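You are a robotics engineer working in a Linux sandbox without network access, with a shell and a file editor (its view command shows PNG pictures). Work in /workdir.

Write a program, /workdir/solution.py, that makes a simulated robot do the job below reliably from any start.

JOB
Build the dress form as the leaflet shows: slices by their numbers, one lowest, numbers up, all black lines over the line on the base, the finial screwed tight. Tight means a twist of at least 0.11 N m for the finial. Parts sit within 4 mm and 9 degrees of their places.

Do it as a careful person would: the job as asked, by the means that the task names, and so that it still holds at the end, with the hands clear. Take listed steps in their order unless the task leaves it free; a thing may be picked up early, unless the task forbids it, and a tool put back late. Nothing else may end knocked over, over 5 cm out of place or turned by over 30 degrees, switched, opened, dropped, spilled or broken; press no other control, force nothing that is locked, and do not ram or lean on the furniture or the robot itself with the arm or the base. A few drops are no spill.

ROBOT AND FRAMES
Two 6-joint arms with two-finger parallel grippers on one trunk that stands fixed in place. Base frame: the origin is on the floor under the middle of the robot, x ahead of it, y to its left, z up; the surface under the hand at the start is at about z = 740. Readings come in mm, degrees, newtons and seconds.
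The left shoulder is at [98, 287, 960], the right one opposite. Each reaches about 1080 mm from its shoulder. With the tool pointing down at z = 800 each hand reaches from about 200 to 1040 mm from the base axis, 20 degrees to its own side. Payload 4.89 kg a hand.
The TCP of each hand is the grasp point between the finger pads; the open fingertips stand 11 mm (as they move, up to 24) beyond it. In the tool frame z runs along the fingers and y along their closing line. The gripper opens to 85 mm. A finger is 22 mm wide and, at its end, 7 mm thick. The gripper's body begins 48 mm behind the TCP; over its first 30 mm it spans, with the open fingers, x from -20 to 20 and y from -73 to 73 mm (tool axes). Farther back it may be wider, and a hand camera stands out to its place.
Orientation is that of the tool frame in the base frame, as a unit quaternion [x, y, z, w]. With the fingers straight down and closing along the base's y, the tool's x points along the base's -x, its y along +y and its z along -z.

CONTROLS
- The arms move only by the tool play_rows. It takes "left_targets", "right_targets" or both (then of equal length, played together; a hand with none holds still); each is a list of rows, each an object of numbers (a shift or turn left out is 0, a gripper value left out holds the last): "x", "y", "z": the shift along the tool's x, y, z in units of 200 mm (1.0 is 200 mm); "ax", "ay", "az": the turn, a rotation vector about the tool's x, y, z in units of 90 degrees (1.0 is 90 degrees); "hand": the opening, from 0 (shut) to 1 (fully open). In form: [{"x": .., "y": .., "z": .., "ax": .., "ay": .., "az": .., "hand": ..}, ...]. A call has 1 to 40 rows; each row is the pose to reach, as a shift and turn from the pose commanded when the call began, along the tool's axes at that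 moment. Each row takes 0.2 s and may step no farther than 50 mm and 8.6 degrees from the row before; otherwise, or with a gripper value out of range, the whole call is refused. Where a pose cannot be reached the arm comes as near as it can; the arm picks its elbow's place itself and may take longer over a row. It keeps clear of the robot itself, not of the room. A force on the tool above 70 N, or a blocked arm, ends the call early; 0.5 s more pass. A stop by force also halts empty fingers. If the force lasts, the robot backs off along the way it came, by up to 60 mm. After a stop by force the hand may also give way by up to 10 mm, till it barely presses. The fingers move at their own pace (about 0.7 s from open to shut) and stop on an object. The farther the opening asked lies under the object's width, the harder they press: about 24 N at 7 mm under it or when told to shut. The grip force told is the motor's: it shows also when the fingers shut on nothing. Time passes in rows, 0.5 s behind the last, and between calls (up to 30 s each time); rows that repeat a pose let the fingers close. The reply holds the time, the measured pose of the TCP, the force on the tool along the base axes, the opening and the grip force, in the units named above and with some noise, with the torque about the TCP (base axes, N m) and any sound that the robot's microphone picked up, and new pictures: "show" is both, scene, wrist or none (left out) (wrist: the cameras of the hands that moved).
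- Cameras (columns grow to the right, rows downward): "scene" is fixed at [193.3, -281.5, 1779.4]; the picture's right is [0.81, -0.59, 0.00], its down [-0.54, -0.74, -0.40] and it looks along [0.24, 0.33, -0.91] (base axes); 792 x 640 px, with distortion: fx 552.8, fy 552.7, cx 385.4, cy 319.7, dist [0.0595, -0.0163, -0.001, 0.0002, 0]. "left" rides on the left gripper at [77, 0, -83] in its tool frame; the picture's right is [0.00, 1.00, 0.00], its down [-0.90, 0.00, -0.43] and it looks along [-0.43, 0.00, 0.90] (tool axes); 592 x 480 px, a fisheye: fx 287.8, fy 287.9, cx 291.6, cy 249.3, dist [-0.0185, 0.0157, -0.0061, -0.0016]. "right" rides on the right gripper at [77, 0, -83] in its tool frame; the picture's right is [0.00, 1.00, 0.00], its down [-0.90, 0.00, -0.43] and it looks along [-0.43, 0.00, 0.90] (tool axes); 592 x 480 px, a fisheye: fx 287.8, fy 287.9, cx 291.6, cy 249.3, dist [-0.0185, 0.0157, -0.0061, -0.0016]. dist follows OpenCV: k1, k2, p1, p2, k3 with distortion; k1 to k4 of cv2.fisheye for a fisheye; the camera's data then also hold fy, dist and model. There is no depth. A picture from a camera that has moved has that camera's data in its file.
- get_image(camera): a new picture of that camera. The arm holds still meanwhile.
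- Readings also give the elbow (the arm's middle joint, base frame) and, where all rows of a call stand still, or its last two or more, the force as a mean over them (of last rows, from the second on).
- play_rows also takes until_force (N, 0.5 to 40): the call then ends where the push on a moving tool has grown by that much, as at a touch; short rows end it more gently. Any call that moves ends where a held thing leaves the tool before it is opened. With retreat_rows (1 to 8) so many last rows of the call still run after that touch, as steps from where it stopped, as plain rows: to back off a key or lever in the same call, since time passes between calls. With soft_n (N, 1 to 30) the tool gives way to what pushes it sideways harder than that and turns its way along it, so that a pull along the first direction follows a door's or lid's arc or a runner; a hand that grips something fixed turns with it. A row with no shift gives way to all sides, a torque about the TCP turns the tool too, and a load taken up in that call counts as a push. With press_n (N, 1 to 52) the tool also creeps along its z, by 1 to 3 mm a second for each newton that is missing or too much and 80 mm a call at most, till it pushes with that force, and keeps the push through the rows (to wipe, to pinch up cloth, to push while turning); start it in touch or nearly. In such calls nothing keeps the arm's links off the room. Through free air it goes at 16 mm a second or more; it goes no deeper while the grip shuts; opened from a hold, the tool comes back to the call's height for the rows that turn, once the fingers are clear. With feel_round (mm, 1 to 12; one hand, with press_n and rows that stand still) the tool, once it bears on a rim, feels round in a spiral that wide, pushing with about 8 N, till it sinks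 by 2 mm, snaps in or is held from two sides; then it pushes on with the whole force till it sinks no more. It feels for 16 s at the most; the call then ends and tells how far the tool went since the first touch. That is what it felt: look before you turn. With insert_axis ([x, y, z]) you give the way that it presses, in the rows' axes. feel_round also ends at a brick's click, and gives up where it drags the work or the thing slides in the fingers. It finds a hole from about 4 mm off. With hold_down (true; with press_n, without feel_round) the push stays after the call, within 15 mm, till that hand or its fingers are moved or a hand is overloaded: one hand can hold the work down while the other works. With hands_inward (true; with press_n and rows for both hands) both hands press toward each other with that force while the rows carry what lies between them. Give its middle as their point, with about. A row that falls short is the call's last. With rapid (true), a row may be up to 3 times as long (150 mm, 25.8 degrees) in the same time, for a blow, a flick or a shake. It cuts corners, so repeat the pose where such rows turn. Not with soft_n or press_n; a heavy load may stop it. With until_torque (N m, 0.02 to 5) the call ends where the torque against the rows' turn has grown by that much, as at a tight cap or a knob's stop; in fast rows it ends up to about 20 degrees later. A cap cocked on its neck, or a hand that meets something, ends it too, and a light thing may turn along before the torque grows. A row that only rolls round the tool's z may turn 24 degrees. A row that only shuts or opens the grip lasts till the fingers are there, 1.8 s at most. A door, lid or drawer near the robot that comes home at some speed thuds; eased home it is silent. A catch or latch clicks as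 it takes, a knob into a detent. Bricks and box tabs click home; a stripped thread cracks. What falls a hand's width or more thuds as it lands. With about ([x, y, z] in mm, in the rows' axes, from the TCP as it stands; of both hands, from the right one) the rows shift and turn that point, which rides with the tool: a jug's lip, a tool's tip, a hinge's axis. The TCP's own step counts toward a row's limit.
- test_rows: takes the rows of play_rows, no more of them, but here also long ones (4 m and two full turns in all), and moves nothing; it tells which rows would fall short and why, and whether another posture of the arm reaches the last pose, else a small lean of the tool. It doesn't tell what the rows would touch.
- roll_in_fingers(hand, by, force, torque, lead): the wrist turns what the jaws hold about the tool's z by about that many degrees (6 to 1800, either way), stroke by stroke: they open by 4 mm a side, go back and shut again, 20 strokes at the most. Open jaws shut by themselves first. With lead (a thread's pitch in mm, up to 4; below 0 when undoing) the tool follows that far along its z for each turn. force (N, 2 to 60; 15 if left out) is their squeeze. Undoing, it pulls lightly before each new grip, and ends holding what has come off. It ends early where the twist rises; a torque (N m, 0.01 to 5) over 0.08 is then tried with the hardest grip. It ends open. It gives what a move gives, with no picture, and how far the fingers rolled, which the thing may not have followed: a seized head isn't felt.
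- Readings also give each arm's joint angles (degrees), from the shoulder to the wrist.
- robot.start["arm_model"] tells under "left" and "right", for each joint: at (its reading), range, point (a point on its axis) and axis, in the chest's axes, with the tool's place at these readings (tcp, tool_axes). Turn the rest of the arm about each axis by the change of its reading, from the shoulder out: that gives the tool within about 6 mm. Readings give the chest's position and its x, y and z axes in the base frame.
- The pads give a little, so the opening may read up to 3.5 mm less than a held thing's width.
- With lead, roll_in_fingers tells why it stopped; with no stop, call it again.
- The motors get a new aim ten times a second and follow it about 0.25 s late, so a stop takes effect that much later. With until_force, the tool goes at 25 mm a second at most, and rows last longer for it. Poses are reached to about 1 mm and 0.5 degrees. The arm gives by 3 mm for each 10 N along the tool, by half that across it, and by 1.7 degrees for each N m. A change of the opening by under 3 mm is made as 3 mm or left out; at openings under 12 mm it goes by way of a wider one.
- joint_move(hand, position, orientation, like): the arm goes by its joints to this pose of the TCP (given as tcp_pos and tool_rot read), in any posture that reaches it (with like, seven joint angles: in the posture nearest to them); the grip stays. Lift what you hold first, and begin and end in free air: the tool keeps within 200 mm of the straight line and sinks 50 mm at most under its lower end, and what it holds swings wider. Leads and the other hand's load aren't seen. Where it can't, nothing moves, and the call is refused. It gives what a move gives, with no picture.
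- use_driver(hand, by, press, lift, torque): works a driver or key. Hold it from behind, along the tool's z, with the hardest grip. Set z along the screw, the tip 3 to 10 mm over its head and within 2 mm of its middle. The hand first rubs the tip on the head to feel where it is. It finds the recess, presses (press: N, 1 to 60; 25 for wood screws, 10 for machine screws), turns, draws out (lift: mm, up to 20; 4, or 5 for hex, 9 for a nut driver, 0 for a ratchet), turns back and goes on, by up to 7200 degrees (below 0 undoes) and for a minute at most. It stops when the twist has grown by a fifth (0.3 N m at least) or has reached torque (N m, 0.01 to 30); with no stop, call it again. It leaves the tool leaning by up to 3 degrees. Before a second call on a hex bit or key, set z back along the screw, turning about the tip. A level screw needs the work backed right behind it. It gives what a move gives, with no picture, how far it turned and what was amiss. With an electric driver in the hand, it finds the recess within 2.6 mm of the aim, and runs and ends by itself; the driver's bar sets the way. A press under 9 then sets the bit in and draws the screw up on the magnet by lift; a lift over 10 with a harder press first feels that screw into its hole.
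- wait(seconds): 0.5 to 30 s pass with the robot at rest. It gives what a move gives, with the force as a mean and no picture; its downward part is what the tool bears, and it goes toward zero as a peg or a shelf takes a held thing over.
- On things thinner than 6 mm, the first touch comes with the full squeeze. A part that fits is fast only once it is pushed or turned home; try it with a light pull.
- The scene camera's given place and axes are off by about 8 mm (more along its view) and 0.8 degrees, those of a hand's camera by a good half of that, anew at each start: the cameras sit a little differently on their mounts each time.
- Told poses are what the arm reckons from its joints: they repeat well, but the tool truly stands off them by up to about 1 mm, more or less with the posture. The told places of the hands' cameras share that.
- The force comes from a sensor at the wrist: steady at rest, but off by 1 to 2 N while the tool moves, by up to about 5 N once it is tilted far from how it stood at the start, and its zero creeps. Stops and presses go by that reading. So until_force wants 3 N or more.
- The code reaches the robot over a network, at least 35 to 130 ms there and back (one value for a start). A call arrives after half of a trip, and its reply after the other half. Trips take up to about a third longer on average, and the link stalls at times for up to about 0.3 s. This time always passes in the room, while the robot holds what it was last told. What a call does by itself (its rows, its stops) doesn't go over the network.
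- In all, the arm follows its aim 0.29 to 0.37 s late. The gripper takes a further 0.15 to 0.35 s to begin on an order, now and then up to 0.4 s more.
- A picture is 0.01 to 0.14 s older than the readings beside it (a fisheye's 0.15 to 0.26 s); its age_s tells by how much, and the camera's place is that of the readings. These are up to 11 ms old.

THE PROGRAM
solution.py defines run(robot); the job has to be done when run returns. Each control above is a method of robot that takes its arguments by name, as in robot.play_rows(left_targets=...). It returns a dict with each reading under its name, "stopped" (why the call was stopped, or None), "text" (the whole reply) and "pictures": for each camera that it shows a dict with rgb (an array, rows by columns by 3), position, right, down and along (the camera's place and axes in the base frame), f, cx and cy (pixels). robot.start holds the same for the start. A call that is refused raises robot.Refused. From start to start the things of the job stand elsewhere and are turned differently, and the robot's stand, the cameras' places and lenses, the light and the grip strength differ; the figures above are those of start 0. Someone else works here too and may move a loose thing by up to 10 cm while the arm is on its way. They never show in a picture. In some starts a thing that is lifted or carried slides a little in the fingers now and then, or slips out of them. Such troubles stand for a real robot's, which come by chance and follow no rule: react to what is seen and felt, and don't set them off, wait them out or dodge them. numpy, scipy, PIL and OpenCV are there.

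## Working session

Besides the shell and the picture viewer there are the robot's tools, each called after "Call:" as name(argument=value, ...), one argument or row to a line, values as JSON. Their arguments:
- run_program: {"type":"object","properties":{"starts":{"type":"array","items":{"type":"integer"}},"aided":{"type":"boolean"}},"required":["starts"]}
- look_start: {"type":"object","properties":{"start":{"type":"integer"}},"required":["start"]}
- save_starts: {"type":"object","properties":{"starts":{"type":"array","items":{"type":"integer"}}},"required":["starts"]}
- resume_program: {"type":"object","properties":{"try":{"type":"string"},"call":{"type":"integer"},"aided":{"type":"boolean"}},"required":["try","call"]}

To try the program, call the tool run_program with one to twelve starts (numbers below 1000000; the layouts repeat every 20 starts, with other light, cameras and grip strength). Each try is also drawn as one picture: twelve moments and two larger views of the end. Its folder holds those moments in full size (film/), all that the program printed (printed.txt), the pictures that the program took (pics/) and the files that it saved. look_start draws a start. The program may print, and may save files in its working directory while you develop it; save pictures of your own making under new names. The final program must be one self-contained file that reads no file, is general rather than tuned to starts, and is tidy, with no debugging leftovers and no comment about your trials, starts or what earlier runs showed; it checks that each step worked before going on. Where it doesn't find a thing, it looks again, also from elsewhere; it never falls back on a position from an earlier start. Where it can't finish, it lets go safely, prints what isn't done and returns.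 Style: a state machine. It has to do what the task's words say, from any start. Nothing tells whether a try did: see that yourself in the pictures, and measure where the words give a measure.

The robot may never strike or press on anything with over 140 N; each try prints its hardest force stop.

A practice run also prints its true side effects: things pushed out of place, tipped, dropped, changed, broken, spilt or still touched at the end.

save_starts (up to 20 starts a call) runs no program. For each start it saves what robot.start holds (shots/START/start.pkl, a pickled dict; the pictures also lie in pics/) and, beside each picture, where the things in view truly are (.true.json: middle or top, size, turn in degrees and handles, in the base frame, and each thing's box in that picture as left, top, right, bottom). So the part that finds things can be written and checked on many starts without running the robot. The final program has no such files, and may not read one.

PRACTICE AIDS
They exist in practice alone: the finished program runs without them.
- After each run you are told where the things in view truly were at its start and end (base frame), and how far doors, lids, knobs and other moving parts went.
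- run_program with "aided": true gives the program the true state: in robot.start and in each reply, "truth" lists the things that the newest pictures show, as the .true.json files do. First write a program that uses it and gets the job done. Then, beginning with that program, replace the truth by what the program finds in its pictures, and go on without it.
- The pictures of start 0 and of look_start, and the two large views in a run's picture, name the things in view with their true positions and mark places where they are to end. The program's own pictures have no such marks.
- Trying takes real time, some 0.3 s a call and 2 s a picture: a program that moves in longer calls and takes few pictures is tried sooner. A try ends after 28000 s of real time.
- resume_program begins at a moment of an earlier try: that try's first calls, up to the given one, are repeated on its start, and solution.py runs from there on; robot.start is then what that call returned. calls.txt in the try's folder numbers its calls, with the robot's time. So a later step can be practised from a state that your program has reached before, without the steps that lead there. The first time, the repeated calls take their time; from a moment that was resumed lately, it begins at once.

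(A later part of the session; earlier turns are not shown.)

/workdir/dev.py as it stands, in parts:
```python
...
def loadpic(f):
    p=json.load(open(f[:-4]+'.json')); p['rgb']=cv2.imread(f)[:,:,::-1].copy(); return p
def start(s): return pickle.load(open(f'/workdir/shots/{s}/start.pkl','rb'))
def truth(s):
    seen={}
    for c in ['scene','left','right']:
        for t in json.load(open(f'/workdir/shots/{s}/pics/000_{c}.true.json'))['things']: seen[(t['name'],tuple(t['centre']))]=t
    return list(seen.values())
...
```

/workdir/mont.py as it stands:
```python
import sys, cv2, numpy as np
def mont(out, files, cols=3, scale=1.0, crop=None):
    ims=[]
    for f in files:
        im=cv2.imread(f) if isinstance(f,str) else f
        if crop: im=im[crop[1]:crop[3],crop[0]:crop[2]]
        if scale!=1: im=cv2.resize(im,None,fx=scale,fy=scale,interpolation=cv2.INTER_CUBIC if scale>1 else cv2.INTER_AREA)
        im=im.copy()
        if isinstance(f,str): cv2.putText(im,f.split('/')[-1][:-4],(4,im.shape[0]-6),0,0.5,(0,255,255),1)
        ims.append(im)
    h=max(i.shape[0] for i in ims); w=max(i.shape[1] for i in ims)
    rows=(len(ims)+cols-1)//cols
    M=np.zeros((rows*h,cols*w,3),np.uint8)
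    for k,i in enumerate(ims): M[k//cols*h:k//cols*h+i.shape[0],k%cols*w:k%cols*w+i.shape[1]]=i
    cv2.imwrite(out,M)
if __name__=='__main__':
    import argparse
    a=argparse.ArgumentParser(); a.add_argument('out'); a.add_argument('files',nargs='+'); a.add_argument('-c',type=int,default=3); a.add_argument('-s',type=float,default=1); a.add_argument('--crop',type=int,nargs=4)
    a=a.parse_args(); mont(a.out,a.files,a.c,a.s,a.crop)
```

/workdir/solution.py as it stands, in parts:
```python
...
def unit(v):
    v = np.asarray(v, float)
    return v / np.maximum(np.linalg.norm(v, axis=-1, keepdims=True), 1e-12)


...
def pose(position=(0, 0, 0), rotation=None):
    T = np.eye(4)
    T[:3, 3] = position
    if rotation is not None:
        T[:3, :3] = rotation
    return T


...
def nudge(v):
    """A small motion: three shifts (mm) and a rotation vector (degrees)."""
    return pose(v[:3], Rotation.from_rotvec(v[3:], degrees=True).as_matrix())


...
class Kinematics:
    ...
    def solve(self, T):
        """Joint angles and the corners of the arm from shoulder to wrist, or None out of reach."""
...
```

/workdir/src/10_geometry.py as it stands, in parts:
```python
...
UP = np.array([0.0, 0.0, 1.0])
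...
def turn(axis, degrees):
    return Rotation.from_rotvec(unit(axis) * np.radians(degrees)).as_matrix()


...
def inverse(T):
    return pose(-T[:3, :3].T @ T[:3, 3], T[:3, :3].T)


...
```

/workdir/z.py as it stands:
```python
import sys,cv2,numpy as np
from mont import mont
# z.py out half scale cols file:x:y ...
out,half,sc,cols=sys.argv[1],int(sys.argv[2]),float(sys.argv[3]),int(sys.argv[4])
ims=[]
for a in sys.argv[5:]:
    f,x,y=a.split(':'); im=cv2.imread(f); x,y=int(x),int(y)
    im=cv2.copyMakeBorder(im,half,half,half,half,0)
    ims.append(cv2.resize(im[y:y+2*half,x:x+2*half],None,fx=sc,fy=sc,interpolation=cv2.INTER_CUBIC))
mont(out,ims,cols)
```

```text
right [ 447. -379.  920.] err [ 0.  -0.6 -0.1] 0.39 8 38.3
[ -3.   7. 120. 113.  69.  54.] 43.78723371564085
right [ 476. -223.  901.] err [-0.3  0.3  0.3] 0.16 7 40.8
[ 8. 30. 85. 90. 91. -2.] 69.59034161430372
right [ 594. -213.  901.] err [-0.7  0.2  0.3] 0.2 11 44.0
[ 16.  23.  86.  99. 101. -48.] 63.76031728881692
right [ 607. -171.  969.] err [ 0.8  0.  -0.2] 0.49 10 47.0
right [ 450. -333. 1080.] err [-1.7  0.5 -0.4] 0.26 16 51.3
dict_keys(['position', 'right', 'down', 'along', 'f', 'cx', 'cy', 'fy', 'dist', 'model', 'age_s', 'rgb'])

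start 8: the program ran to its end; ended at 49 s after 36 calls; force stops 0; side effects: none; picture: runs/004_start8/film.png
truly, at the start (base frame, mm): dress form base middle [466.0, -74.0, 875.0], turned 176.0 degrees; stem ball middle [448.0, -432.0, 762.0], turned -67.0 degrees; pin dish middle [469.0, 214.0, 754.0], turned 16.0 degrees; stem column middle [363.0, 133.0, 765.0], turned -9.0 degrees; hip plate middle [409.0, -211.0, 752.0], turned -95.0 degrees; body slice middle [347.0, -450.0, 754.0], turned -45.0 degrees; body slice middle [260.0, 232.0, 754.0], turned 104.0 degrees; body slice middle [282.0, -212.0, 754.0], turned -112.0 degrees; body slice middle [374.0, 314.0, 754.0], turned -102.0 degrees; body slice middle [439.0, 109.0, 754.0], turned -98.0 degrees; body slice middle [245.0, -444.0, 754.0], turned -155.0 degrees; body slice middle [311.0, 371.0, 752.0], turned 72.0 degrees; body slice middle [330.0, -313.0, 754.0], turned -94.0 degrees; body slice middle [356.0, 221.0, 754.0], turned 109.0 degrees; body slice middle [240.0, -330.0, 754.0], turned 73.0 degrees; body slice middle [527.0, 337.0, 754.0], turned 161.0 degrees
truly, at the end (base frame, mm): dress form base middle [466.0, -74.0, 875.0], turned 176.0 degrees; stem ball middle [448.0, -432.0, 762.0], turned -67.0 degrees; pin dish middle [469.0, 214.0, 754.0], turned 16.0 degrees; stem column middle [363.0, 133.0, 765.0], turned -9.0 degrees; hip plate middle [409.0, -211.0, 752.0], turned -95.0 degrees; body slice middle [347.0, -450.0, 754.0], turned -45.0 degrees; body slice middle [260.0, 232.0, 754.0], turned 104.0 degrees; body slice middle [282.0, -212.0, 754.0], turned -112.0 degrees; body slice middle [374.0, 314.0, 754.0], turned -102.0 degrees; body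 slice middle [439.0, 109.0, 754.0], turned -98.0 degrees; body slice middle [245.0, -444.0, 754.0], turned -155.0 degrees; body slice middle [311.0, 371.0, 752.0], turned 72.0 degrees; body slice middle [330.0, -313.0, 754.0], turned -94.0 degrees; body slice middle [356.0, 221.0, 754.0], turned 109.0 degrees; body slice middle [240.0, -330.0, 754.0], turned 73.0 degrees; body slice middle [527.0, 337.0, 754.0], turned 161.0 degrees
left [ 520.  200. 1100.] err [-0.5  0.1  0.2] 0.16 3 1.5
right [ 520. -300. 1100.] err [ 0.1  0.1 -0.2] 0.11 6 3.7
[ 25.  14.  94. 109.  90.  25.] 69.66300905902729
left [ 526.   56. 1005.] err [ 0. -0.  0.] 0.0 6 6.0
[  5.  17. 102. 109.  89.   5.] 61.91888122096445
left [569. 236. 921.] err [ 0.4  0.3 -0. ] 0.23 7 8.4
[ -8.   5. 120. 110.  77.  40.] 43.82148205920707
left [474. 290. 906.] err [-0.1 -0.6 -0.2] 0.38 9 11.2
[ -8. -26. 144. 116.  85.  82.] 20.492201539395097
left [336. 302. 920.] err [ 0.3 -0.  -0.1] 0.24 8 13.8
[  8.  -3. 132. 119.  67.  66.] 31.690876547687992
left [365. 146. 901.] err [0.3 0.3 0.1] 0.31 7 16.2
[17. 22. 98. 95. 87.  6.] 66.38193065729673
left [483. 136. 901.] err [ 0.5  0.2 -0.1] 0.32 11 19.4
[ 27.  17.  95. 100.  99. -37.] 65.76655671257937
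left [496.  94. 969.] err [-0.3  0.3  0.3] 0.31 10 22.4
left [ 450.  256. 1080.] err [ 0.4 -0.9  0.1] 0.41 16 26.6
[ 10.   4. 107. 110.  90.  10.] 57.435421384409196
right [ 526. -204. 1005.] err [ 0.  -0.2  0. ] 0.11 5 28.5
[-10.  13. 107. 110.  92. -10.] 57.14483441761351
right [ 569. -384.  921.] err [-0.9  0.4 -0.1] 0.35 7 30.9
[-26.   5. 119. 106.  82.  22.] 44.79979553001694
right [ 474. -438.  906.] err [ 0.  -0.2  1.3] 0.14 9 33.7
[-39. -30. 144. 112.  86.  51.] 19.81093606310438
right [ 336. -450.  920.] err [-0.1 -0.7 -0.3] 0.16 8 36.3
[-16. -11. 136. 106.  73.  41.] 27.70068213731068
right [ 365. -294.  901.] err [-0.1  0.9  0.5] 0.11 7 38.7
[  2.  15. 108.  97.  93.  -7.] 56.407885806917946
right [ 483. -284.  901.] err [-0.3 -0.2 -0.7] 0.22 11 41.9
[ 12.   6. 108. 106. 102. -52.] 55.536543357259035
right [ 496. -242.  969.] err [ 0.  -0.1 -0.1] 0.34 10 44.9
right [ 450. -404. 1080.] err [-0.9  0.9  0.2] 0.28 16 49.1
dict_keys(['position', 'right', 'down', 'along', 'f', 'cx', 'cy', 'fy', 'dist', 'model', 'age_s', 'rgb'])

start 10: the program ran to its end; ended at 51 s after 36 calls; force stops 0; side effects: none; picture: runs/004_start10/film.png
truly, at the start (base frame, mm): dress form base middle [571.0, -117.0, 875.0], turned -169.0 degrees; stem ball middle [621.0, -296.0, 762.0], turned 105.0 degrees; pin dish middle [649.0, 169.0, 754.0], turned -145.0 degrees; stem column middle [690.0, 24.0, 753.0], turned -73.0 degrees; hip plate middle [471.0, -243.0, 752.0], turned -96.0 degrees; body slice middle [448.0, -511.0, 753.0], turned 54.0 degrees; body slice middle [390.0, 181.0, 754.0], turned -89.0 degrees; body slice middle [379.0, -237.0, 754.0], turned -4.0 degrees; body slice middle [515.0, 285.0, 754.0], turned -179.0 degrees; body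 slice middle [570.0, 21.0, 753.0], turned -132.0 degrees; body slice middle [339.0, -475.0, 754.0], turned -159.0 degrees; body slice middle [362.0, 290.0, 754.0], turned -106.0 degrees; body slice middle [441.0, -325.0, 754.0], turned -85.0 degrees; body slice middle [462.0, 177.0, 754.0], turned -95.0 degrees; body slice middle [344.0, -356.0, 754.0], turned -44.0 degrees; body slice middle [637.0, 266.0, 754.0], turned 41.0 degrees
truly, at the end (base frame, mm): dress form base middle [571.0, -117.0, 875.0], turned -169.0 degrees; stem ball middle [621.0, -296.0, 762.0], turned 105.0 degrees; pin dish middle [649.0, 169.0, 754.0], turned -145.0 degrees; stem column middle [690.0, 24.0, 753.0], turned -73.0 degrees; hip plate middle [471.0, -243.0, 752.0], turned -96.0 degrees; body slice middle [448.0, -511.0, 753.0], turned 54.0 degrees; body slice middle [390.0, 181.0, 754.0], turned -89.0 degrees; body slice middle [379.0, -237.0, 754.0], turned -4.0 degrees; body slice middle [515.0, 285.0, 754.0], turned -179.0 degrees; body slice middle [570.0, 21.0, 753.0], turned -132.0 degrees; body slice middle [339.0, -475.0, 754.0], turned -159.0 degrees; body slice middle [362.0, 290.0, 754.0], turned -106.0 degrees; body slice middle [441.0, -325.0, 754.0], turned -85.0 degrees; body slice middle [462.0, 177.0, 754.0], turned -95.0 degrees; body slice middle [344.0, -356.0, 754.0], turned -44.0 degrees; body slice middle [637.0, 266.0, 754.0], turned 41.0 degrees
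left [ 520.  200. 1100.] err [-0.1 -0.2 -0.1] 0.11 10 2.9
right [ 520. -300. 1100.] err [-0.2 -0.4  0.1] 0.11 10 5.9
[ 24.  29.  74. 103.  90.  24.] 58.52881086090555
left [ 631.   13. 1005.] err [-0.8 -0.3 -0.1] 0.16 8 8.5
[  8.  31.  81. 102.  89.   8.] 66.08679406966733
left [674. 193. 921.] err [ 1.7 -0.2  0.8] 0.27 7 10.9
[ -2.  19. 103. 108.  75.  46.] 61.08384618493412
left [579. 247. 906.] err [-0.5 -0.2 -0.7] 0.33 9 13.6
[  1.  -5. 130. 125.  85.  91.] 34.06150706764379
left [441. 259. 920.] err [0.4 0.7 0.1] 0.25 8 16.1
[ 11.  12. 116. 119.  66.  69.] 48.162447734663914
left [470. 103. 901.] err [-0.  -0.2  0.2] 0.22 7 18.5
[18. 36. 75. 86. 87.  7.] 60.449932955679415
left [588.  93. 901.] err [ 0.   0.1 -0.3] 0.35 11 21.6
[ 26.  31.  74.  93.  99. -38.] 58.71222698971148
left [601.  51. 969.] err [-0.1 -0.4  0.1] 0.25 9 24.4
left [ 450.  213. 1080.] err [ 0.  -0.9  1. ] 0.47 16 28.6
[  4.  15.  93. 108.  90.   4.] 70.54017779641411
right [ 631. -247. 1005.] err [-0.5  0.4 -0.3] 0.11 6 30.6
[-12.  26.  89. 105.  92. -12.] 72.85948461608726
right [ 674. -427.  921.] err [ 0.9  0.  -0.1] 0.33 7 33.0
[-25.  19. 102. 102.  82.  23.] 62.46293484669573
right [ 579. -481.  906.] err [-0.4  0.4 -0.2] 0.32 9 35.7
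[-34.  -8. 131. 121.  86.  56.] 32.74132693063939
right [ 441. -493.  920.] err [ 0.1 -0.1  0.2] 0.08 8 38.2
[-18.   4. 122. 107.  73.  40.] 41.96182919987197
right [ 470. -337.  901.] err [-0.8 -0.1 -0.4] 0.34 7 40.6
[ -2.  26.  92.  93.  95. -11.] 69.90377160069866
right [ 588. -327.  901.] err [0.  0.1 0.8] 0.33 11 43.8
[  6.  17.  96. 105. 103. -58.] 62.1428142582958
right [ 601. -285.  969.] err [ 0.2 -0.5 -0.7] 0.37 10 46.7
right [ 450. -447. 1080.] err [ 1.1 -0.9  0.9] 0.34 16 50.9
dict_keys(['position', 'right', 'down', 'along', 'f', 'cx', 'cy', 'fy', 'dist', 'model', 'age_s', 'rgb'])

start 11: the program ran to its end; ended at 52 s after 36 calls; force stops 0; side effects: none; picture: runs/004_start11/film.png
truly, at the start (base frame, mm): dress form base middle [490.0, -22.0, 875.0], turned 143.0 degrees; stem ball middle [554.0, -218.0, 762.0], turned -41.0 degrees; pin dish middle [597.0, 314.0, 754.0], turned -10.0 degrees; stem column middle [633.0, 137.0, 753.0], turned -88.0 degrees; hip plate middle [473.0, -180.0, 752.0], turned -93.0 degrees; body slice middle [412.0, -385.0, 754.0], turned -84.0 degrees; body slice middle [329.0, 265.0, 754.0], turned -86.0 degrees; body slice middle [317.0, -193.0, 754.0], turned -91.0 degrees; body slice middle [407.0, 365.0, 754.0], turned -98.0 degrees; body slice middle [440.0, 145.0, 754.0], turned 138.0 degrees; body slice middle [331.0, -392.0, 754.0], turned -82.0 degrees; body slice middle [326.0, 365.0, 754.0], turned -89.0 degrees; body slice middle [398.0, -286.0, 754.0], turned -92.0 degrees; body slice middle [402.0, 265.0, 754.0], turned -91.0 degrees; body slice middle [320.0, -293.0, 754.0], turned -82.0 degrees; body slice middle [484.0, 365.0, 754.0], turned -91.0 degrees
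truly, at the end (base frame, mm): dress form base middle [490.0, -22.0, 875.0], turned 143.0 degrees; stem ball middle [554.0, -218.0, 762.0], turned -41.0 degrees; pin dish middle [597.0, 314.0, 754.0], turned -10.0 degrees; stem column middle [633.0, 137.0, 753.0], turned -88.0 degrees; hip plate middle [473.0, -180.0, 752.0], turned -93.0 degrees; body slice middle [412.0, -385.0, 754.0], turned -84.0 degrees; body slice middle [329.0, 265.0, 754.0], turned -86.0 degrees; body slice middle [317.0, -193.0, 754.0], turned -91.0 degrees; body slice middle [407.0, 365.0, 754.0], turned -98.0 degrees; body slice middle [440.0, 145.0, 754.0], turned 138.0 degrees; body slice middle [331.0, -392.0, 754.0], turned -82.0 degrees; body slice middle [326.0, 365.0, 754.0], turned -89.0 degrees; body slice middle [398.0, -286.0, 754.0], turned -92.0 degrees; body slice middle [402.0, 265.0, 754.0], turned -91.0 degrees; body slice middle [320.0, -293.0, 754.0], turned -82.0 degrees; body slice middle [484.0, 365.0, 754.0], turned -91.0 degrees
left [ 520.  200. 1100.] err [0.1 0.1 0.1] 0.2 6 2.1
right [ 520. -300. 1100.] err [ 0.   0.  -0.1] 0.0 7 4.7
[ 19.  13.  96. 109.  90.  19.] 67.90670072579746
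left [ 550.  108. 1005.] err [ 0.  -0.5 -0.1] 0.26 5 7.0
[ -0.  18. 101. 109.  90.  -0.] 63.43482928075126
left [593. 288. 921.] err [1.1 0.6 0.8] 0.39 7 9.5
[-14.   7. 117. 108.  78.  34.] 46.94558323325707
left [498. 342. 906.] err [ 0.3 -0.1  0.4] 0.31 9 12.4
[-18. -24. 142. 117.  85.  72.] 21.776767643154585
left [360. 354. 920.] err [ 0.1 -0.3  0. ] 0.34 8 15.1
[ -0.  -4. 132. 115.  69.  57.] 32.470947876383036
left [389. 198. 901.] err [-0.4  0.1  0.9] 0.44 7 17.6
[12. 21. 98. 94. 89.  1.] 65.95575813011965
left [507. 188. 901.] err [-0.2  0.6 -0.8] 0.04 11 20.9
[ 21.  15.  97. 101. 100. -43.] 64.64570322581174
left [520. 146. 969.] err [ 0.5 -0.3  0.4] 0.3 10 23.9
left [ 450.  308. 1080.] err [ 0.6  0.  -0.2] 0.26 16 28.3
[ 15.  10. 100. 110.  90.  15.] 64.2831383391351
right [ 550. -152. 1005.] err [-0.4  0.2 -0.2] 0.0 6 30.4
[ -5.  17. 102. 109.  91.  -5.] 62.02462954808678
right [ 593. -332.  921.] err [ 0.7 -0.5 -0.1] 0.29 7 32.9
[-19.   7. 117. 107.  80.  29.] 47.22876105659891
right [ 498. -386.  906.] err [-0.7  0.1  1. ] 0.21 9 35.8
[-26. -25. 142. 115.  86.  64.] 21.566812687554176
right [ 360. -398.  920.] err [ 0.8  0.4 -0.2] 0.32 8 38.5
[ -7.  -6. 133. 111.  70.  50.] 31.292137802596415
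right [ 389. -242.  901.] err [-0.6  0.1 -0.3] 0.48 7 41.1
[  7.  19. 101.  95.  91.  -2.] 63.012946116377776
right [ 507. -232.  901.] err [ 0.3 -0.1  0.8] 0.29 11 44.4
[ 17.  12. 101. 103. 101. -47.] 62.92515700898163
right [ 520. -190.  969.] err [-0.4 -0.5 -0.3] 0.18 10 47.5
right [ 450. -352. 1080.] err [ 0.5  0.4 -0.3] 0.34 16 51.8
dict_keys(['position', 'right', 'down', 'along', 'f', 'cx', 'cy', 'fy', 'dist', 'model', 'age_s', 'rgb'])

start 14: the program ran to its end; ended at 52 s after 36 calls; force stops 0; side effects: none; picture: runs/004_start14/film.png
truly, at the start (base frame, mm): dress form base middle [693.0, 12.0, 875.0], turned -99.0 degrees; stem ball middle [608.0, -119.0, 757.0], turned -151.0 degrees; pin dish middle [697.0, 269.0, 754.0], turned -2.0 degrees; stem column middle [579.0, 207.0, 765.0], turned -86.0 degrees; hip plate middle [624.0, -220.0, 752.0], turned -24.0 degrees; body slice middle [617.0, -434.0, 753.0], turned 74.0 degrees; body slice middle [508.0, 283.0, 754.0], turned 57.0 degrees; body slice middle [494.0, -181.0, 754.0], turned 82.0 degrees; body slice middle [623.0, 365.0, 754.0], turned -65.0 degrees; body slice middle [677.0, 141.0, 754.0], turned -155.0 degrees; body slice middle [494.0, -400.0, 754.0], turned 16.0 degrees; body slice middle [497.0, 394.0, 754.0], turned -6.0 degrees; body slice middle [603.0, -341.0, 754.0], turned -10.0 degrees; body slice middle [594.0, 274.0, 754.0], turned -93.0 degrees; body slice middle [521.0, -288.0, 754.0], turned -84.0 degrees; body slice middle [735.0, 407.0, 754.0], turned 32.0 degrees
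truly, at the end (base frame, mm): dress form base middle [693.0, 12.0, 875.0], turned -99.0 degrees; stem ball middle [608.0, -119.0, 757.0], turned -151.0 degrees; pin dish middle [697.0, 269.0, 754.0], turned -2.0 degrees; stem column middle [579.0, 207.0, 765.0], turned -86.0 degrees; hip plate middle [624.0, -220.0, 752.0], turned -24.0 degrees; body slice middle [617.0, -434.0, 753.0], turned 74.0 degrees; body slice middle [508.0, 283.0, 754.0], turned 57.0 degrees; body slice middle [494.0, -181.0, 754.0], turned 82.0 degrees; body slice middle [623.0, 365.0, 754.0], turned -65.0 degrees; body slice middle [677.0, 141.0, 754.0], turned -155.0 degrees; body slice middle [494.0, -400.0, 754.0], turned 16.0 degrees; body slice middle [497.0, 394.0, 754.0], turned -6.0 degrees; body slice middle [603.0, -341.0, 754.0], turned -10.0 degrees; body slice middle [594.0, 274.0, 754.0], turned -93.0 degrees; body slice middle [521.0, -288.0, 754.0], turned -84.0 degrees; body slice middle [735.0, 407.0, 754.0], turned 32.0 degrees
left [ 520.  200. 1100.] err [ 0.3 -0.1 -0.1] 0.11 5 2.0
right [ 520. -300. 1100.] err [-0.3  0.3  0.1] 0.0 8 4.6
[12. 36. 63. 99. 90. 12.] 48.00043197651008
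left [ 753.  142. 1005.] err [-0.5 -0.4  0.1] 0.11 8 7.3
[-3. 44. 60. 94. 90. -3.] 44.93998437440696
left [796. 322. 921.] err [ 0.1 -0.2 -0.8] 0.42 7 9.7
[-13.  32.  82.  98.  78.  36.] 66.0396360235267
left [701. 376. 906.] err [-0.2 -0.3 -0.7] 0.53 9 12.5
[-14.   8. 116. 123.  85.  76.] 48.23537563342093
left [563. 388. 920.] err [0.  0.7 1.5] 0.46 8 15.1
[ -3.  21. 102. 108.  69.  54.] 57.3581468300534
left [592. 232. 901.] err [ 0.4 -0.3 -0.1] 0.13 7 17.5
[ 6. 45. 60. 80. 92. -3.] 44.64997178065286
left [710. 222. 901.] err [0.  0.1 0.3] 0.14 11 20.8
[ 13.  37.  65.  92. 102. -51.] 49.69495730131899
left [723. 180. 969.] err [ 0.   0.3 -0.6] 0.32 10 24.0
left [ 450.  342. 1080.] err [0.6 0.5 0.4] 0.5 16 28.2
[13. 37. 61. 98. 90. 13.] 45.619647533537744
right [ 753. -118. 1005.] err [ 0.3 -0.5 -0.3] 0.0 9 31.0
[-1. 44. 59. 93. 90. -1.] 43.99669111352521
right [ 796. -298.  921.] err [ 0.2 -0.5  0.1] 0.15 7 33.4
[-11.  32.  82.  98.  77.  38.] 65.49214672170868
right [ 701. -352.  906.] err [-0.2  0.6 -0.1] 0.22 9 36.2
[-11.   8. 116. 123.  85.  79.] 48.38130862798408
right [ 563. -364.  920.] err [-0.3  0.6 -0.3] 0.18 8 38.8
[ -1.  21. 101. 109.  69.  56.] 56.779488403571335
right [ 592. -208.  901.] err [0.6 0.3 0.6] 0.27 7 41.2
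[ 8. 46. 58. 79. 91. -2.] 42.66192252010757
right [ 710. -198.  901.] err [ 0.2  0.1 -0.4] 0.34 11 44.4
[ 15.  39.  62.  91. 101. -49.] 47.09891306352736
right [ 723. -156.  969.] err [ 0.  -0.1 -0. ] 0.3 9 47.2
right [ 450. -318. 1080.] err [-0.1 -0.4 -0.2] 0.34 16 51.4
dict_keys(['position', 'right', 'down', 'along', 'f', 'cx', 'cy', 'fy', 'dist', 'model', 'age_s', 'rgb'])

start 15: the program ran to its end; ended at 49 s after 36 calls; force stops 0; side effects: none; picture: runs/004_start15/film.png
truly, at the start (base frame, mm): dress form base middle [458.0, -28.0, 875.0], turned 72.0 degrees; stem ball middle [385.0, -176.0, 756.0], turned 54.0 degrees; pin dish middle [615.0, 201.0, 751.0], turned -152.0 degrees; stem column middle [404.0, 146.0, 765.0], turned 133.0 degrees; hip plate middle [504.0, -277.0, 752.0], turned 107.0 degrees; body slice middle [410.0, -481.0, 754.0], turned -112.0 degrees; body slice middle [329.0, 215.0, 754.0], turned -86.0 degrees; body slice middle [309.0, -225.0, 754.0], turned -112.0 degrees; body slice middle [405.0, 347.0, 754.0], turned -99.0 degrees; body slice middle [495.0, 101.0, 754.0], turned -138.0 degrees; body slice middle [303.0, -437.0, 754.0], turned 45.0 degrees; body slice middle [306.0, 302.0, 754.0], turned 170.0 degrees; body slice middle [400.0, -343.0, 754.0], turned -96.0 degrees; body slice middle [402.0, 215.0, 754.0], turned -91.0 degrees; body slice middle [301.0, -342.0, 754.0], turned 130.0 degrees; body slice middle [519.0, 308.0, 754.0], turned 162.0 degrees
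truly, at the end (base frame, mm): dress form base middle [458.0, -28.0, 875.0], turned 72.0 degrees; stem ball middle [385.0, -176.0, 756.0], turned 54.0 degrees; pin dish middle [615.0, 201.0, 751.0], turned -152.0 degrees; stem column middle [404.0, 146.0, 765.0], turned 133.0 degrees; hip plate middle [504.0, -277.0, 752.0], turned 107.0 degrees; body slice middle [410.0, -481.0, 754.0], turned -112.0 degrees; body slice middle [329.0, 215.0, 754.0], turned -86.0 degrees; body slice middle [309.0, -225.0, 754.0], turned -112.0 degrees; body slice middle [405.0, 347.0, 754.0], turned -99.0 degrees; body slice middle [495.0, 101.0, 754.0], turned -138.0 degrees; body slice middle [303.0, -437.0, 754.0], turned 45.0 degrees; body slice middle [306.0, 302.0, 754.0], turned 170.0 degrees; body slice middle [400.0, -343.0, 754.0], turned -96.0 degrees; body slice middle [402.0, 215.0, 754.0], turned -91.0 degrees; body slice middle [301.0, -342.0, 754.0], turned 130.0 degrees; body slice middle [519.0, 308.0, 754.0], turned 162.0 degrees
left [ 520.  200. 1100.] err [-0.1 -0.1  0.4] 0.0 7 2.3
right [ 520. -300. 1100.] err [-0.1  0.1 -0.1] 0.0 10 5.2
[ 21.  10. 100. 110.  90.  21.] 64.12525869699932
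left [ 518.  102. 1005.] err [ 0.1 -0.3 -0.6] 0.0 5 7.3
[  0.  14. 106. 110.  90.   0.] 58.46704557176045
left [561. 282. 921.] err [-0.4  0.4  0.4] 0.02 7 9.6
[-14.   3. 122. 108.  78.  34.] 42.23962588497892
left [466. 336. 906.] err [ 0.3 -0.1 -0.1] 0.23 9 12.3
[-19. -31. 145. 113.  85.  71.] 18.678854480167644
left [328. 348. 920.] err [0.4 0.7 0.1] 0.31 8 14.8
[  1.  -8. 135. 115.  68.  58.] 28.63513617168408
left [357. 192. 901.] err [-0.5 -0.6  0.3] 0.16 7 17.2
[ 13.  18. 103.  96.  89.   3.] 61.39470208798376
left [475. 182. 901.] err [-0.4 -0.3  0.2] 0.25 11 20.3
[ 23.  12. 101. 102. 100. -41.] 63.300431324186306
left [488. 140. 969.] err [ 0.4  0.8 -0.3] 0.24 9 23.0
left [ 450.  302. 1080.] err [-1.1  0.3  0.3] 0.38 16 27.2
[ 15.   6. 105. 110.  90.  15.] 59.46841759252868
right [ 518. -158. 1005.] err [ 0.2 -0.2  0.3] 0.0 6 29.2
[ -6.  13. 107. 110.  91.  -5.] 56.63632135675411
right [ 561. -338.  921.] err [ 0.2 -0.1 -0.3] 0.17 7 31.5
[-21.   3. 121. 107.  81.  27.] 42.60987112577274
right [ 466. -392.  906.] err [ 0.   0.5 -0.2] 0.45 9 34.3
[-31. -33. 146. 110.  86.  59.] 18.434941430603345
right [ 328. -404.  920.] err [-0.4 -0.4 -0.2] 0.38 8 36.8
[ -9. -11. 137. 109.  71.  49.] 27.119923302896808
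right [ 357. -248.  901.] err [-0.2 -0.3 -0.5] 0.37 7 39.1
[  7.  15. 106.  97.  91.  -3.] 57.58330443083716
right [ 475. -238.  901.] err [-0.1  0.1 -0. ] 0.45 11 42.2
[ 17.   8. 106. 104. 101. -47.] 58.06906271690933
right [ 488. -196.  969.] err [-0.1 -0.7 -0.2] 0.21 10 45.2
right [ 450. -358. 1080.] err [-0.7  0.6 -0.2] 0.36 16 49.3
dict_keys(['position', 'right', 'down', 'along', 'f', 'cx', 'cy', 'fy', 'dist', 'model', 'age_s', 'rgb'])

start 16: the program ran to its end; ended at 50 s after 36 calls; force stops 0; side effects: none; picture: runs/004_start16/film.png
truly, at the start (base frame, mm): dress form base middle [536.0, -52.0, 875.0], turned 112.0 degrees; stem ball middle [422.0, -183.0, 762.0], turned 39.0 degrees; pin dish middle [476.0, 211.0, 754.0], turned -101.0 degrees; stem column middle [534.0, 148.0, 765.0], turned 14.0 degrees; hip plate middle [516.0, -185.0, 752.0], turned -124.0 degrees; body slice middle [422.0, -485.0, 751.0], turned -38.0 degrees; body slice middle [322.0, 231.0, 754.0], turned -93.0 degrees; body slice middle [307.0, -215.0, 754.0], turned 126.0 degrees; body slice middle [412.0, 320.0, 754.0], turned -105.0 degrees; body slice middle [451.0, 102.0, 754.0], turned -43.0 degrees; body slice middle [307.0, -485.0, 750.0], turned -175.0 degrees; body slice middle [331.0, 331.0, 754.0], turned -96.0 degrees; body slice middle [402.0, -325.0, 754.0], turned -96.0 degrees; body slice middle [394.0, 222.0, 754.0], turned -99.0 degrees; body slice middle [323.0, -325.0, 754.0], turned -87.0 degrees; body slice middle [488.0, 311.0, 754.0], turned -99.0 degrees
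truly, at the end (base frame, mm): dress form base middle [536.0, -52.0, 875.0], turned 112.0 degrees; stem ball middle [422.0, -183.0, 762.0], turned 39.0 degrees; pin dish middle [476.0, 211.0, 754.0], turned -101.0 degrees; stem column middle [534.0, 148.0, 765.0], turned 14.0 degrees; hip plate middle [516.0, -185.0, 752.0], turned -124.0 degrees; body slice middle [422.0, -485.0, 751.0], turned -38.0 degrees; body slice middle [322.0, 231.0, 754.0], turned -93.0 degrees; body slice middle [307.0, -215.0, 754.0], turned 126.0 degrees; body slice middle [412.0, 320.0, 754.0], turned -105.0 degrees; body slice middle [451.0, 102.0, 754.0], turned -43.0 degrees; body slice middle [307.0, -485.0, 750.0], turned -175.0 degrees; body slice middle [331.0, 331.0, 754.0], turned -96.0 degrees; body slice middle [402.0, -325.0, 754.0], turned -96.0 degrees; body slice middle [394.0, 222.0, 754.0], turned -99.0 degrees; body slice middle [323.0, -325.0, 754.0], turned -87.0 degrees; body slice middle [488.0, 311.0, 754.0], turned -99.0 degrees
left [ 520.  200. 1100.] err [ 0.3 -0.2 -0.1] 0.0 6 2.2
right [ 520. -300. 1100.] err [-0.2  0.  -0.4] 0.11 7 4.5
[ 20.  20.  87. 107.  90.  20.] 71.50219640769413
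left [ 596.   78. 1005.] err [ 0.1 -0.4 -0.5] 0.0 6 6.8
[  3.  24.  91. 106.  90.   3.] 72.68454338501664
left [639. 258. 921.] err [-0.6  0.9 -0. ] 0.27 7 9.2
[-10.  13. 110. 108.  77.  39.] 54.20809938371947
left [544. 312. 906.] err [ 0.3 -0.4  1.1] 0.23 9 12.0
[-10. -14. 136. 122.  85.  80.] 27.530566113278383
left [406. 324. 920.] err [-0.6  0.4  0.5] 0.34 8 14.6
[  4.   4. 124. 117.  68.  62.] 39.81623885403532
left [435. 168. 901.] err [ 0.2 -0.7 -0.1] 0.25 7 17.0
[13. 28. 88. 91. 89.  3.] 72.96671586810398
left [553. 158. 901.] err [-0.1 -0.1  0.4] 0.25 11 20.2
[ 22.  22.  87.  98. 100. -42.] 64.84895092824323
left [566. 116. 969.] err [-0.3 -0.2 -0.2] 0.28 10 23.2
left [ 450.  278. 1080.] err [-0.4  0.1  0.6] 0.23 16 27.4
[ 11.  14.  95. 109.  90.  11.] 68.84297758842783
right [ 596. -182. 1005.] err [-0.4  0.4  0.3] 0.11 6 29.5
[ -7.  22.  95. 107.  91.  -7.] 69.34928374312321
right [ 639. -362.  921.] err [0.6 0.  0.1] 0.26 7 31.9
[-21.  13. 109. 105.  80.  28.] 54.842054185236094
right [ 544. -416.  906.] err [0.5 0.5 0.1] 0.23 9 34.7
[-27. -16. 137. 119.  86.  62.] 26.961944004298743
right [ 406. -428.  920.] err [-0.4 -0.5 -0.1] 0.21 8 37.2
[-10.  -0. 127. 110.  71.  47.] 37.035590313645514
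right [ 435. -272.  901.] err [ 0.1 -0.2 -0. ] 0.13 7 39.6
[ 4. 24. 95. 94. 93. -5.] 69.03032343556839
right [ 553. -262.  901.] err [-0.6  0.7  1. ] 0.23 11 42.8
[ 13.  16.  97. 103. 102. -51.] 63.172232512555226
right [ 566. -220.  969.] err [ 0.2 -0.3 -0.3] 0.3 9 45.6
right [ 450. -382. 1080.] err [ 0.6 -0.3  0.2] 0.28 16 49.8
dict_keys(['position', 'right', 'down', 'along', 'f', 'cx', 'cy', 'fy', 'dist', 'model', 'age_s', 'rgb'])
```

```bash
cd /workdir; ls -d runs/*; cat runs/*_start0/printed.txt | tail -42 | cut -c1-150; stat -c '%y %n' runs/*/printed.txt
```

```text
runs/002_start3
runs/003_start0
runs/004_start0
runs/004_start1
runs/004_start10
runs/004_start11
runs/004_start14
runs/004_start15
runs/004_start16
runs/004_start2
runs/004_start3
runs/004_start4
runs/004_start7
runs/004_start8
left move [ 508   43 1040] -> [508.3, 43.2, 1039.1] [5.1, 5.9, 0.0, 126.9, 158.7, 33.7, 120.3] None 4 rows 1.42 64.3
pic left 1.01 ['stopped', 'text', 'taken', 'truth']
left move [ 508   70 1020] -> [507.7, 69.9, 1020.4] [1.4, 5.5, 0.0, 129.6, 155.7, 32.2, 114.0] None 1 rows 1.49 65.5
pic left 0.76 ['stopped', 'text', 'taken', 'truth']
pic scene 0.8 ['stopped', 'text', 'taken', 'truth']
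right move [ 480 -130 1080] -> [481.0, -129.7, 1079.7] [19.4, 0.8, 0.0, 98.6, 99.6, 90.1, 49.8] None 5 rows 1.7 67.6
right move [ 480 -150 1040] -> [480.0, -150.6, 1040.3] [17.0, 0.5, 0.0, 104.7, 104.8, 89.9, 17.1] None 4 rows 1.52 69.4
pic right 0.78 ['stopped', 'text', 'taken', 'truth']
{'stopped': None, 'text': 'right hand would fall short: row 1 (row 1: joint 3 at its end (1 is at the shoulder); short by 401.0 mm and 0.0 degrees; no
left [ 520.  200. 1100.] err [-0.1  0.7  0.2] 0.0 12 3.4
right [ 520. -300. 1100.] err [-0.1 -0.1 -0.3] 0.0 8 6.0
[ 12.  11.  99. 110.  90.  12.] 65.28727593110705
left [ 568.  173. 1005.] err [ 0.4 -0.3 -0.6] 0.0 5 8.3
[ -7.  19.  99. 108.  91.  -6.] 64.59386918993357
left [611. 353. 921.] err [ 0.1 -0.2  0.2] 0.12 7 10.7
[-21.  10. 114. 106.  80.  28.] 50.29558511049416
left [516. 407. 906.] err [0.  0.3 0.3] 0.25 9 13.5
[-28. -21. 140. 117.  86.  61.] 23.637505568856454
left [378. 419. 920.] err [-0.5 -0.8 -1.1] 0.29 8 16.2
[-10.  -4. 131. 110.  71.  48.] 33.320565609551835
left [407. 263. 901.] err [-0.1  0.1  1. ] 0.33 7 18.6
[ 5. 21. 99. 95. 92. -4.] 64.7378448926364
left [525. 253. 901.] err [ 0.1 -1.  -0.3] 0.23 11 21.8
[ 14.  13. 100. 104. 102. -50.] 63.423975977431894
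left [538. 211. 969.] err [-0.6 -0.5  0.1] 0.31 9 24.7
left [ 450.  373. 1080.] err [-0.2  0.8 -0.6] 0.28 16 28.9
[ 20.  16.  92. 108.  90.  20.] 72.40117997882027
right [ 568.  -87. 1005.] err [ 0.1  0.2 -0.3] 0.11 8 31.4
[  2.  21.  97. 108.  90.   2.] 67.3365730846313
right [ 611. -267.  921.] err [-0.4 -0.1  0.2] 0.29 7 33.9
[-11.  10. 114. 108.  78.  37.] 49.73566888723026
right [ 516. -321.  906.] err [-0.1  0.4  1. ] 0.7 9 36.9
[-13. -20. 140. 119.  85.  77.] 24.069405835302717
right [ 378. -333.  920.] err [-0.1 -0.3 -0.8] 0.47 8 39.5
[  3.   0. 128. 116.  68.  61.] 35.624680161354235
right [ 407. -177.  901.] err [ 0.1 -0.5 -0.1] 0.22 7 41.9
[13. 25. 93. 93. 89.  3.] 70.50490284025014
right [ 525. -167.  901.] err [ 0.3 -0.2  0.7] 0.15 11 45.2
[ 22.  19.  92. 100. 100. -42.] 64.8891338991865
right [ 538. -125.  969.] err [ 0.   0.2 -0.3] 0.14 10 48.2
right [ 450. -287. 1080.] err [0.8 0.  0.6] 0.41 16 52.4
dict_keys(['position', 'right', 'down', 'along', 'f', 'cx', 'cy', 'fy', 'dist', 'model', 'age_s', 'rgb'])
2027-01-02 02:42:44.354391046 +0000 runs/003_start0/printed.txt
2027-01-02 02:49:49.330411363 +0000 runs/004_start0/printed.txt
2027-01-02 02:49:03.774409185 +0000 runs/004_start1/printed.txt
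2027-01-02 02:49:09.442409456 +0000 runs/004_start10/printed.txt
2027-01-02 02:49:04.974409242 +0000 runs/004_start11/printed.txt
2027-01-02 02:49:44.790411146 +0000 runs/004_start14/printed.txt
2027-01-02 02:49:25.350410216 +0000 runs/004_start15/printed.txt
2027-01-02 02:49:46.510411228 +0000 runs/004_start16/printed.txt
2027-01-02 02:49:31.254410499 +0000 runs/004_start2/printed.txt
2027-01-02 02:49:05.290409257 +0000 runs/004_start3/printed.txt
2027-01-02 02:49:52.758411527 +0000 runs/004_start4/printed.txt
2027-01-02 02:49:33.286410596 +0000 runs/004_start7/printed.txt
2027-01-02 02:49:28.590410371 +0000 runs/004_start8/printed.txt
```

```bash
cd /workdir
cat > src/20_camera.py <<'E'
# ----------------------------------------------------------------------------- cameras

class View:
    """One picture with the place of its camera."""

    def __init__(self, picture):
        self.rgb = np.ascontiguousarray(picture["rgb"], np.uint8)
        self.told = pose(picture["position"], Rotation.from_matrix(
            np.column_stack([picture["right"], picture["down"], picture["along"]])).as_matrix())
        self.T = self.told
        self.focal = np.array([picture["f"], picture.get("fy", picture["f"])])
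        self.centre = np.array([picture["cx"], picture["cy"]])
        self.dist = np.array(picture.get("dist", np.zeros(5)), float)
        self.fisheye = picture.get("model") == "fisheye"
        self.hidden = np.zeros(self.rgb.shape[:2], np.uint8)

    @property
    def eye(self):
        return self.T[:3, 3]

    @cached_property
    def tones(self):
        """Logarithmic colours: a shadow shifts the three channels alike."""
        return np.log(cv2.GaussianBlur(self.rgb.astype(np.float32), (0, 0), 0.6) + 12)

    def project(self, points):
        local = (points - self.eye) @ self.T[:3, :3]
        x, y, z = local[..., 0], local[..., 1], local[..., 2]
        d = self.dist
        if self.fisheye:
            r = np.hypot(x, y) + 1e-9
            a = np.minimum(np.arctan2(r, z), 1.4)
            a2 = a * a
            scale = a * (1 + a2 * (d[0] + a2 * (d[1] + a2 * (d[2] + a2 * d[3])))) / r
            u, v = x * scale, y * scale
        else:
            x, y = x / np.maximum(z, 1e-3), y / np.maximum(z, 1e-3)
            r2 = np.minimum(x * x + y * y, 2.0)
            scale = 1 + r2 * (d[0] + r2 * (d[1] + r2 * d[4]))
            u = x * scale + 2 * d[2] * x * y + d[3] * (r2 + 2 * x * x)
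            v = y * scale + d[2] * (r2 + 2 * y * y) + 2 * d[3] * x * y
        return np.stack([u, v], -1) * self.focal + self.centre

    def rays(self, pixels):
        """Directions of sight in the camera's own axes."""
        K = np.array([[self.focal[0], 0, self.centre[0]], [0, self.focal[1], self.centre[1]], [0, 0, 1]])
        undo = cv2.fisheye.undistortPoints if self.fisheye else cv2.undistortPoints
        flat = undo(np.asarray(pixels, float).reshape(-1, 1, 2), K, self.dist).reshape(-1, 2)
        return unit(np.column_stack([flat, np.ones(len(flat))]))

    def sees(self, pixels):
        """Which pixels lie in the picture and are not covered by the hand."""
        height, width = self.hidden.shape
        u, v = pixels[..., 0], pixels[..., 1]
        inside = (u > 2) & (v > 2) & (u < width - 3) & (v < height - 3)
        if self.fisheye:
            inside &= np.hypot(u - self.centre[0], v - self.centre[1]) < 1.03 * self.focal[0]
        rows, columns = np.clip(v, 0, height - 1).astype(int), np.clip(u, 0, width - 1).astype(int)
        return inside & (self.hidden[rows, columns] == 0)

    def sample(self, pixels, image=None):
        image = self.tones if image is None else image
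        count = int(np.prod(pixels.shape[:-1]))
        grid = np.zeros((-(-count // 1024) * 1024, 2), np.float32)
        grid[:count] = pixels.reshape(-1, 2)
        values = cv2.remap(image, grid.reshape(-1, 1024, 2), None, cv2.INTER_LINEAR, borderMode=cv2.BORDER_REPLICATE)
        return values.reshape(len(grid), -1)[:count].reshape(pixels.shape[:-1] + image.shape[2:])

    def plan(self, points, image=None):
        """The picture's values at these points of the room, and where they are valid."""
        pixels = self.project(points)
        return self.sample(pixels, image), self.sees(pixels)

    def hide(self, corners):
        """Mark what lies behind a convex piece of the hand."""
        outline = cv2.convexHull(self.project(corners).astype(np.int32))
        cv2.fillConvexPoly(self.hidden, outline, 1)


def level_grid(centre, half, step):
    """Points of a level square or rectangle: rows run along x and columns along y."""
    half = np.broadcast_to(half, 2)
    xs, ys = (np.arange(-int(h / step), int(h / step) + 1) * step for h in half)
    return np.stack(np.broadcast_arrays(xs[:, None], ys[None, :], 0.0), -1).astype(np.float32) + np.float32(centre)


def shared_spots(views, grid):
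    """Pixel pairs that show the same spot of the table in two views."""
    sift = cv2.SIFT_create(1500, contrastThreshold=0.015)
    plans, features = [], []
    for view in views:
        rgb, valid = view.plan(grid, view.rgb)
        valid &= unit(view.eye - grid)[..., 2] > 0.6
        plans.append(cv2.cvtColor(rgb, cv2.COLOR_RGB2GRAY))
        keys, descriptors = sift.detectAndCompute(plans[-1], cv2.erode(valid.astype(np.uint8), np.ones((15, 15))))
        features.append((np.float32([key.pt for key in keys]), descriptors))
    along_columns, along_rows = grid[0, 1] - grid[0, 0], grid[1, 0] - grid[0, 0]
    pairs = []
    for i, j in combinations(range(len(views)), 2):
        (spots_i, marks_i), (spots_j, marks_j) = features[i], features[j]
        if len(spots_i) < 10 or len(spots_j) < 10:
            continue
        near = (np.linalg.norm(spots_i[:, None] - spots_j[None], axis=2) < 30).astype(np.uint8)
        found = [m[0] for m in cv2.BFMatcher().knnMatch(marks_i, marks_j, k=2, mask=near)
                 if m and m[0].distance < 220 and (len(m) == 1 or m[0].distance < 0.7 * m[1].distance)]
        if len(found) < 8:
            continue
        spots = spots_i[[m.queryIdx for m in found]], spots_j[[m.trainIdx for m in found]]
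        pixels = [views[k].project(grid[0, 0] + s[:, :1] * along_columns + s[:, 1:] * along_rows)
                  for k, s in zip((i, j), spots)]
        pairs.append((i, j, views[i].rays(pixels[0]), views[j].rays(pixels[1])))
    return pairs


def find_mount(views, grid):
    """How a hand's camera sits off its told place: the shift that makes rays to shared spots meet.

    Returns that correction and how many pairs of rays meet under it.
    """
    pairs = shared_spots(views, grid)
    if not pairs:
        return np.eye(4), 0

    def misses(v):
        cameras = [view.told @ nudge(v[:6]) @ nudge(own) for view, own in zip(views, v[6:].reshape(-1, 6))]
        angles = []
        for i, j, rays_i, rays_j in pairs:
            a, b = rays_i @ cameras[i][:3, :3].T, rays_j @ cameras[j][:3, :3].T
            line = unit(cameras[j][:3, 3] - cameras[i][:3, 3])
            size = np.sqrt(2 - (a @ line) ** 2 - (b @ line) ** 2)
            angles.append(np.cross(a, b) @ line / size * views[i].focal[0])
        return np.concatenate(angles)

    spread = np.concatenate([[5, 5, 5, 0.6, 0.6, 0.6], np.tile([0.15, 0.15, 0.15, 0.02, 0.02, 0.02], len(views))])
    v = np.zeros(len(spread))
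    for scale in (3.0, 1.5, 0.7, 0.4, 0.4):
        residual = misses(v)
        slopes = np.column_stack([(misses(v + step) - residual) / 0.01 for step in 0.01 * np.eye(len(v))])
        weight = 1 / (1 + (residual / scale) ** 2) ** 2 / (2 * scale) ** 2
        v -= np.linalg.solve(slopes.T @ (weight[:, None] * slopes) + np.diag(spread ** -2.0),
                             slopes.T @ (weight * residual) + v / spread ** 2)
    return nudge(v[:6]), int((np.abs(misses(v)) < 0.7).sum())


E
cat > head_dev.py <<'E'
import numpy as np, cv2, time, pickle
from functools import cached_property
from itertools import combinations, product
from scipy.spatial.transform import Rotation
E
cat > lib.py <<'E'
import glob
exec(open('/workdir/head_dev.py').read())
for _f in sorted(glob.glob('/workdir/src/[1-4]*.py')): exec(compile(open(_f).read(),_f,'exec'))
from dev import *
def vec(T): return np.concatenate([T[:3,3],Rotation.from_matrix(T[:3,:3]).as_rotvec(degrees=True)])
def survey(run):
    V={'left':[],'right':[],'scene':[]}
    for f in sorted(glob.glob(run+'/pics/*.png')):
        c=f.split('_')[-1][:-4]; v=View(loadpic(f)); v.file=f
        if c!='scene': v.hidden[295:,:215]=1; v.hidden[295:,375:]=1; v.hidden[415:]=1
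        V[c].append(v)
    return V
np.set_printoptions(precision=2,suppress=True,linewidth=160)
E
python3 - <<'E'
from lib import *
for s in (0,3,10,14):
    V=survey(f'runs/004_start{s}'); b=truth(s)[0]['centre']
    for side,sg in (('left',1),('right',-1)):
        g=level_grid([b[0],b[1]+sg*200,748],(330,350),1.0)
        t=time.time(); M,n=find_mount(V[side][1:],g); t=time.time()-t
        M1,n1=find_mount([V[side][i] for i in (0,2,4,6,8)],g); M2,n2=find_mount([V[side][i] for i in (1,3,5,7)],g)
        print(s,side,vec(M),n,round(t,1),vec(M1)-vec(M),vec(M2)-vec(M))
E
```

```text
0 left [-1.2   0.55 -4.38  0.18  0.47 -0.13] 2079 2.0 [ 0.42  0.12 -0.5  -0.   -0.07 -0.  ] [-0.02  0.29  0.73  0.09  0.02  0.02]
0 right [ 1.18  1.27  0.29 -0.47  0.11  0.42] 1160 1.6 [ 0.63  0.08  1.09  0.06 -0.09 -0.01] [-0.4   0.49  1.2   0.1   0.01 -0.01]
3 left [ 0.73 -2.9  -0.34  0.07 -0.29  0.01] 1719 1.8 [ 0.35  0.21 -0.29  0.04 -0.01 -0.03] [-0.21  0.69 -0.23  0.04 -0.1   0.21]
3 right [-4.57 -4.98  1.64  0.51  0.04  0.15] 1140 1.5 [ 0.2   0.02 -0.43 -0.01 -0.04  0.02] [ 0.11  0.01 -0.41 -0.13 -0.03  0.05]
10 left [ 2.09 -1.27 10.69 -0.43 -0.08  0.01] 1464 1.6 [ 0.12 -0.1  -0.19  0.01 -0.01 -0.01] [-0.45 -0.13 -1.16 -0.13  0.01  0.09]
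10 right [ 1.12  0.76  3.68  0.    0.19 -0.6 ] 945 1.5 [-0.08 -0.12 -0.38 -0.03 -0.   -0.02] [ 0.02  0.37 -1.07  0.    0.04  0.02]
14 left [ 4.76 -3.05  6.93 -0.39 -0.12  0.39] 1464 1.7 [ 0.24  0.25 -1.31  0.02 -0.02  0.02] [-0.19  0.17 -2.49 -0.04 -0.02 -0.15]
14 right [-2.55  0.55  9.72 -0.04 -0.31  0.28] 1048 1.9 [-0.1  -0.23 -2.65 -0.12  0.02 -0.1 ] [ 0.66 -0.19 -3.69 -0.25  0.01 -0.06]
```

```bash
cd /workdir && python3 - <<'E'
from lib import *
for s in (0,3,10):
    d=start(s)
    for side in ('left','right'):
        m=d['arm_model'][side]; T=pose(d[side+'_tcp_pos'],Rotation.from_matrix(np.array(m['tool_axes']).T).as_matrix())
        print(vec(inverse(T)@View(d['pictures'][side]).told), d[side+'_grip_width'])
MOUNT=pose([77,0,-83],turn([0,1,0],-25.5)@turn(UP,90)); print(vec(MOUNT))
ims=[]
for s,side,sg in ((0,'left',1),(10,'left',1),(3,'right',-1)):
    V=survey(f'runs/004_start{s}'); b=truth(s)[0]['centre']
    M,n=find_mount(V[side][1:],level_grid([b[0],b[1]+sg*200,748],(330,350),1.0))
    im=np.percentile([v.rgb for v in V[side]],70,axis=0).astype(np.uint8)
    im=(255*(im/255.)**0.6).astype(np.uint8)
    v=V[side][0]; v.T=MOUNT@M
    S=5; big=cv2.resize(im,None,fx=S,fy=S,interpolation=cv2.INTER_CUBIC)[:,:,::-1].copy()
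    for sy in (1,-1):
        C=np.array([[x,sy*y,z] for x in (-11,11) for y in (42.55,49.55) for z in (11,-26)],float)
        for p in (v.project(C)+.5)*S: cv2.circle(big,tuple(int(a) for a in p),3,(0,0,255),-1)
    ims.append(np.hstack([big[280*S:420*S,120*S:230*S],big[280*S:420*S,365*S:475*S]]))
mont('tmp/a.png',ims,3,0.55)
E
```

```text
[ 77.03  -0.09 -83.78 -20.02 -19.94  88.41] 85.2
[ 77.38  -0.33 -82.22 -20.03 -19.93  88.4 ] 85.2
[ 77.2   -0.55 -84.31 -20.06 -19.95  88.27] 85.1
[ 77.61  -0.15 -82.39 -20.05 -19.96  88.26] 85.1
[ 76.96  -0.29 -83.85 -20.04 -20.    88.37] 85.2
[ 77.55  -0.52 -81.85 -20.03 -20.01  88.36] 85.2
[ 77.     0.   -83.   -20.   -20.    88.38]
```

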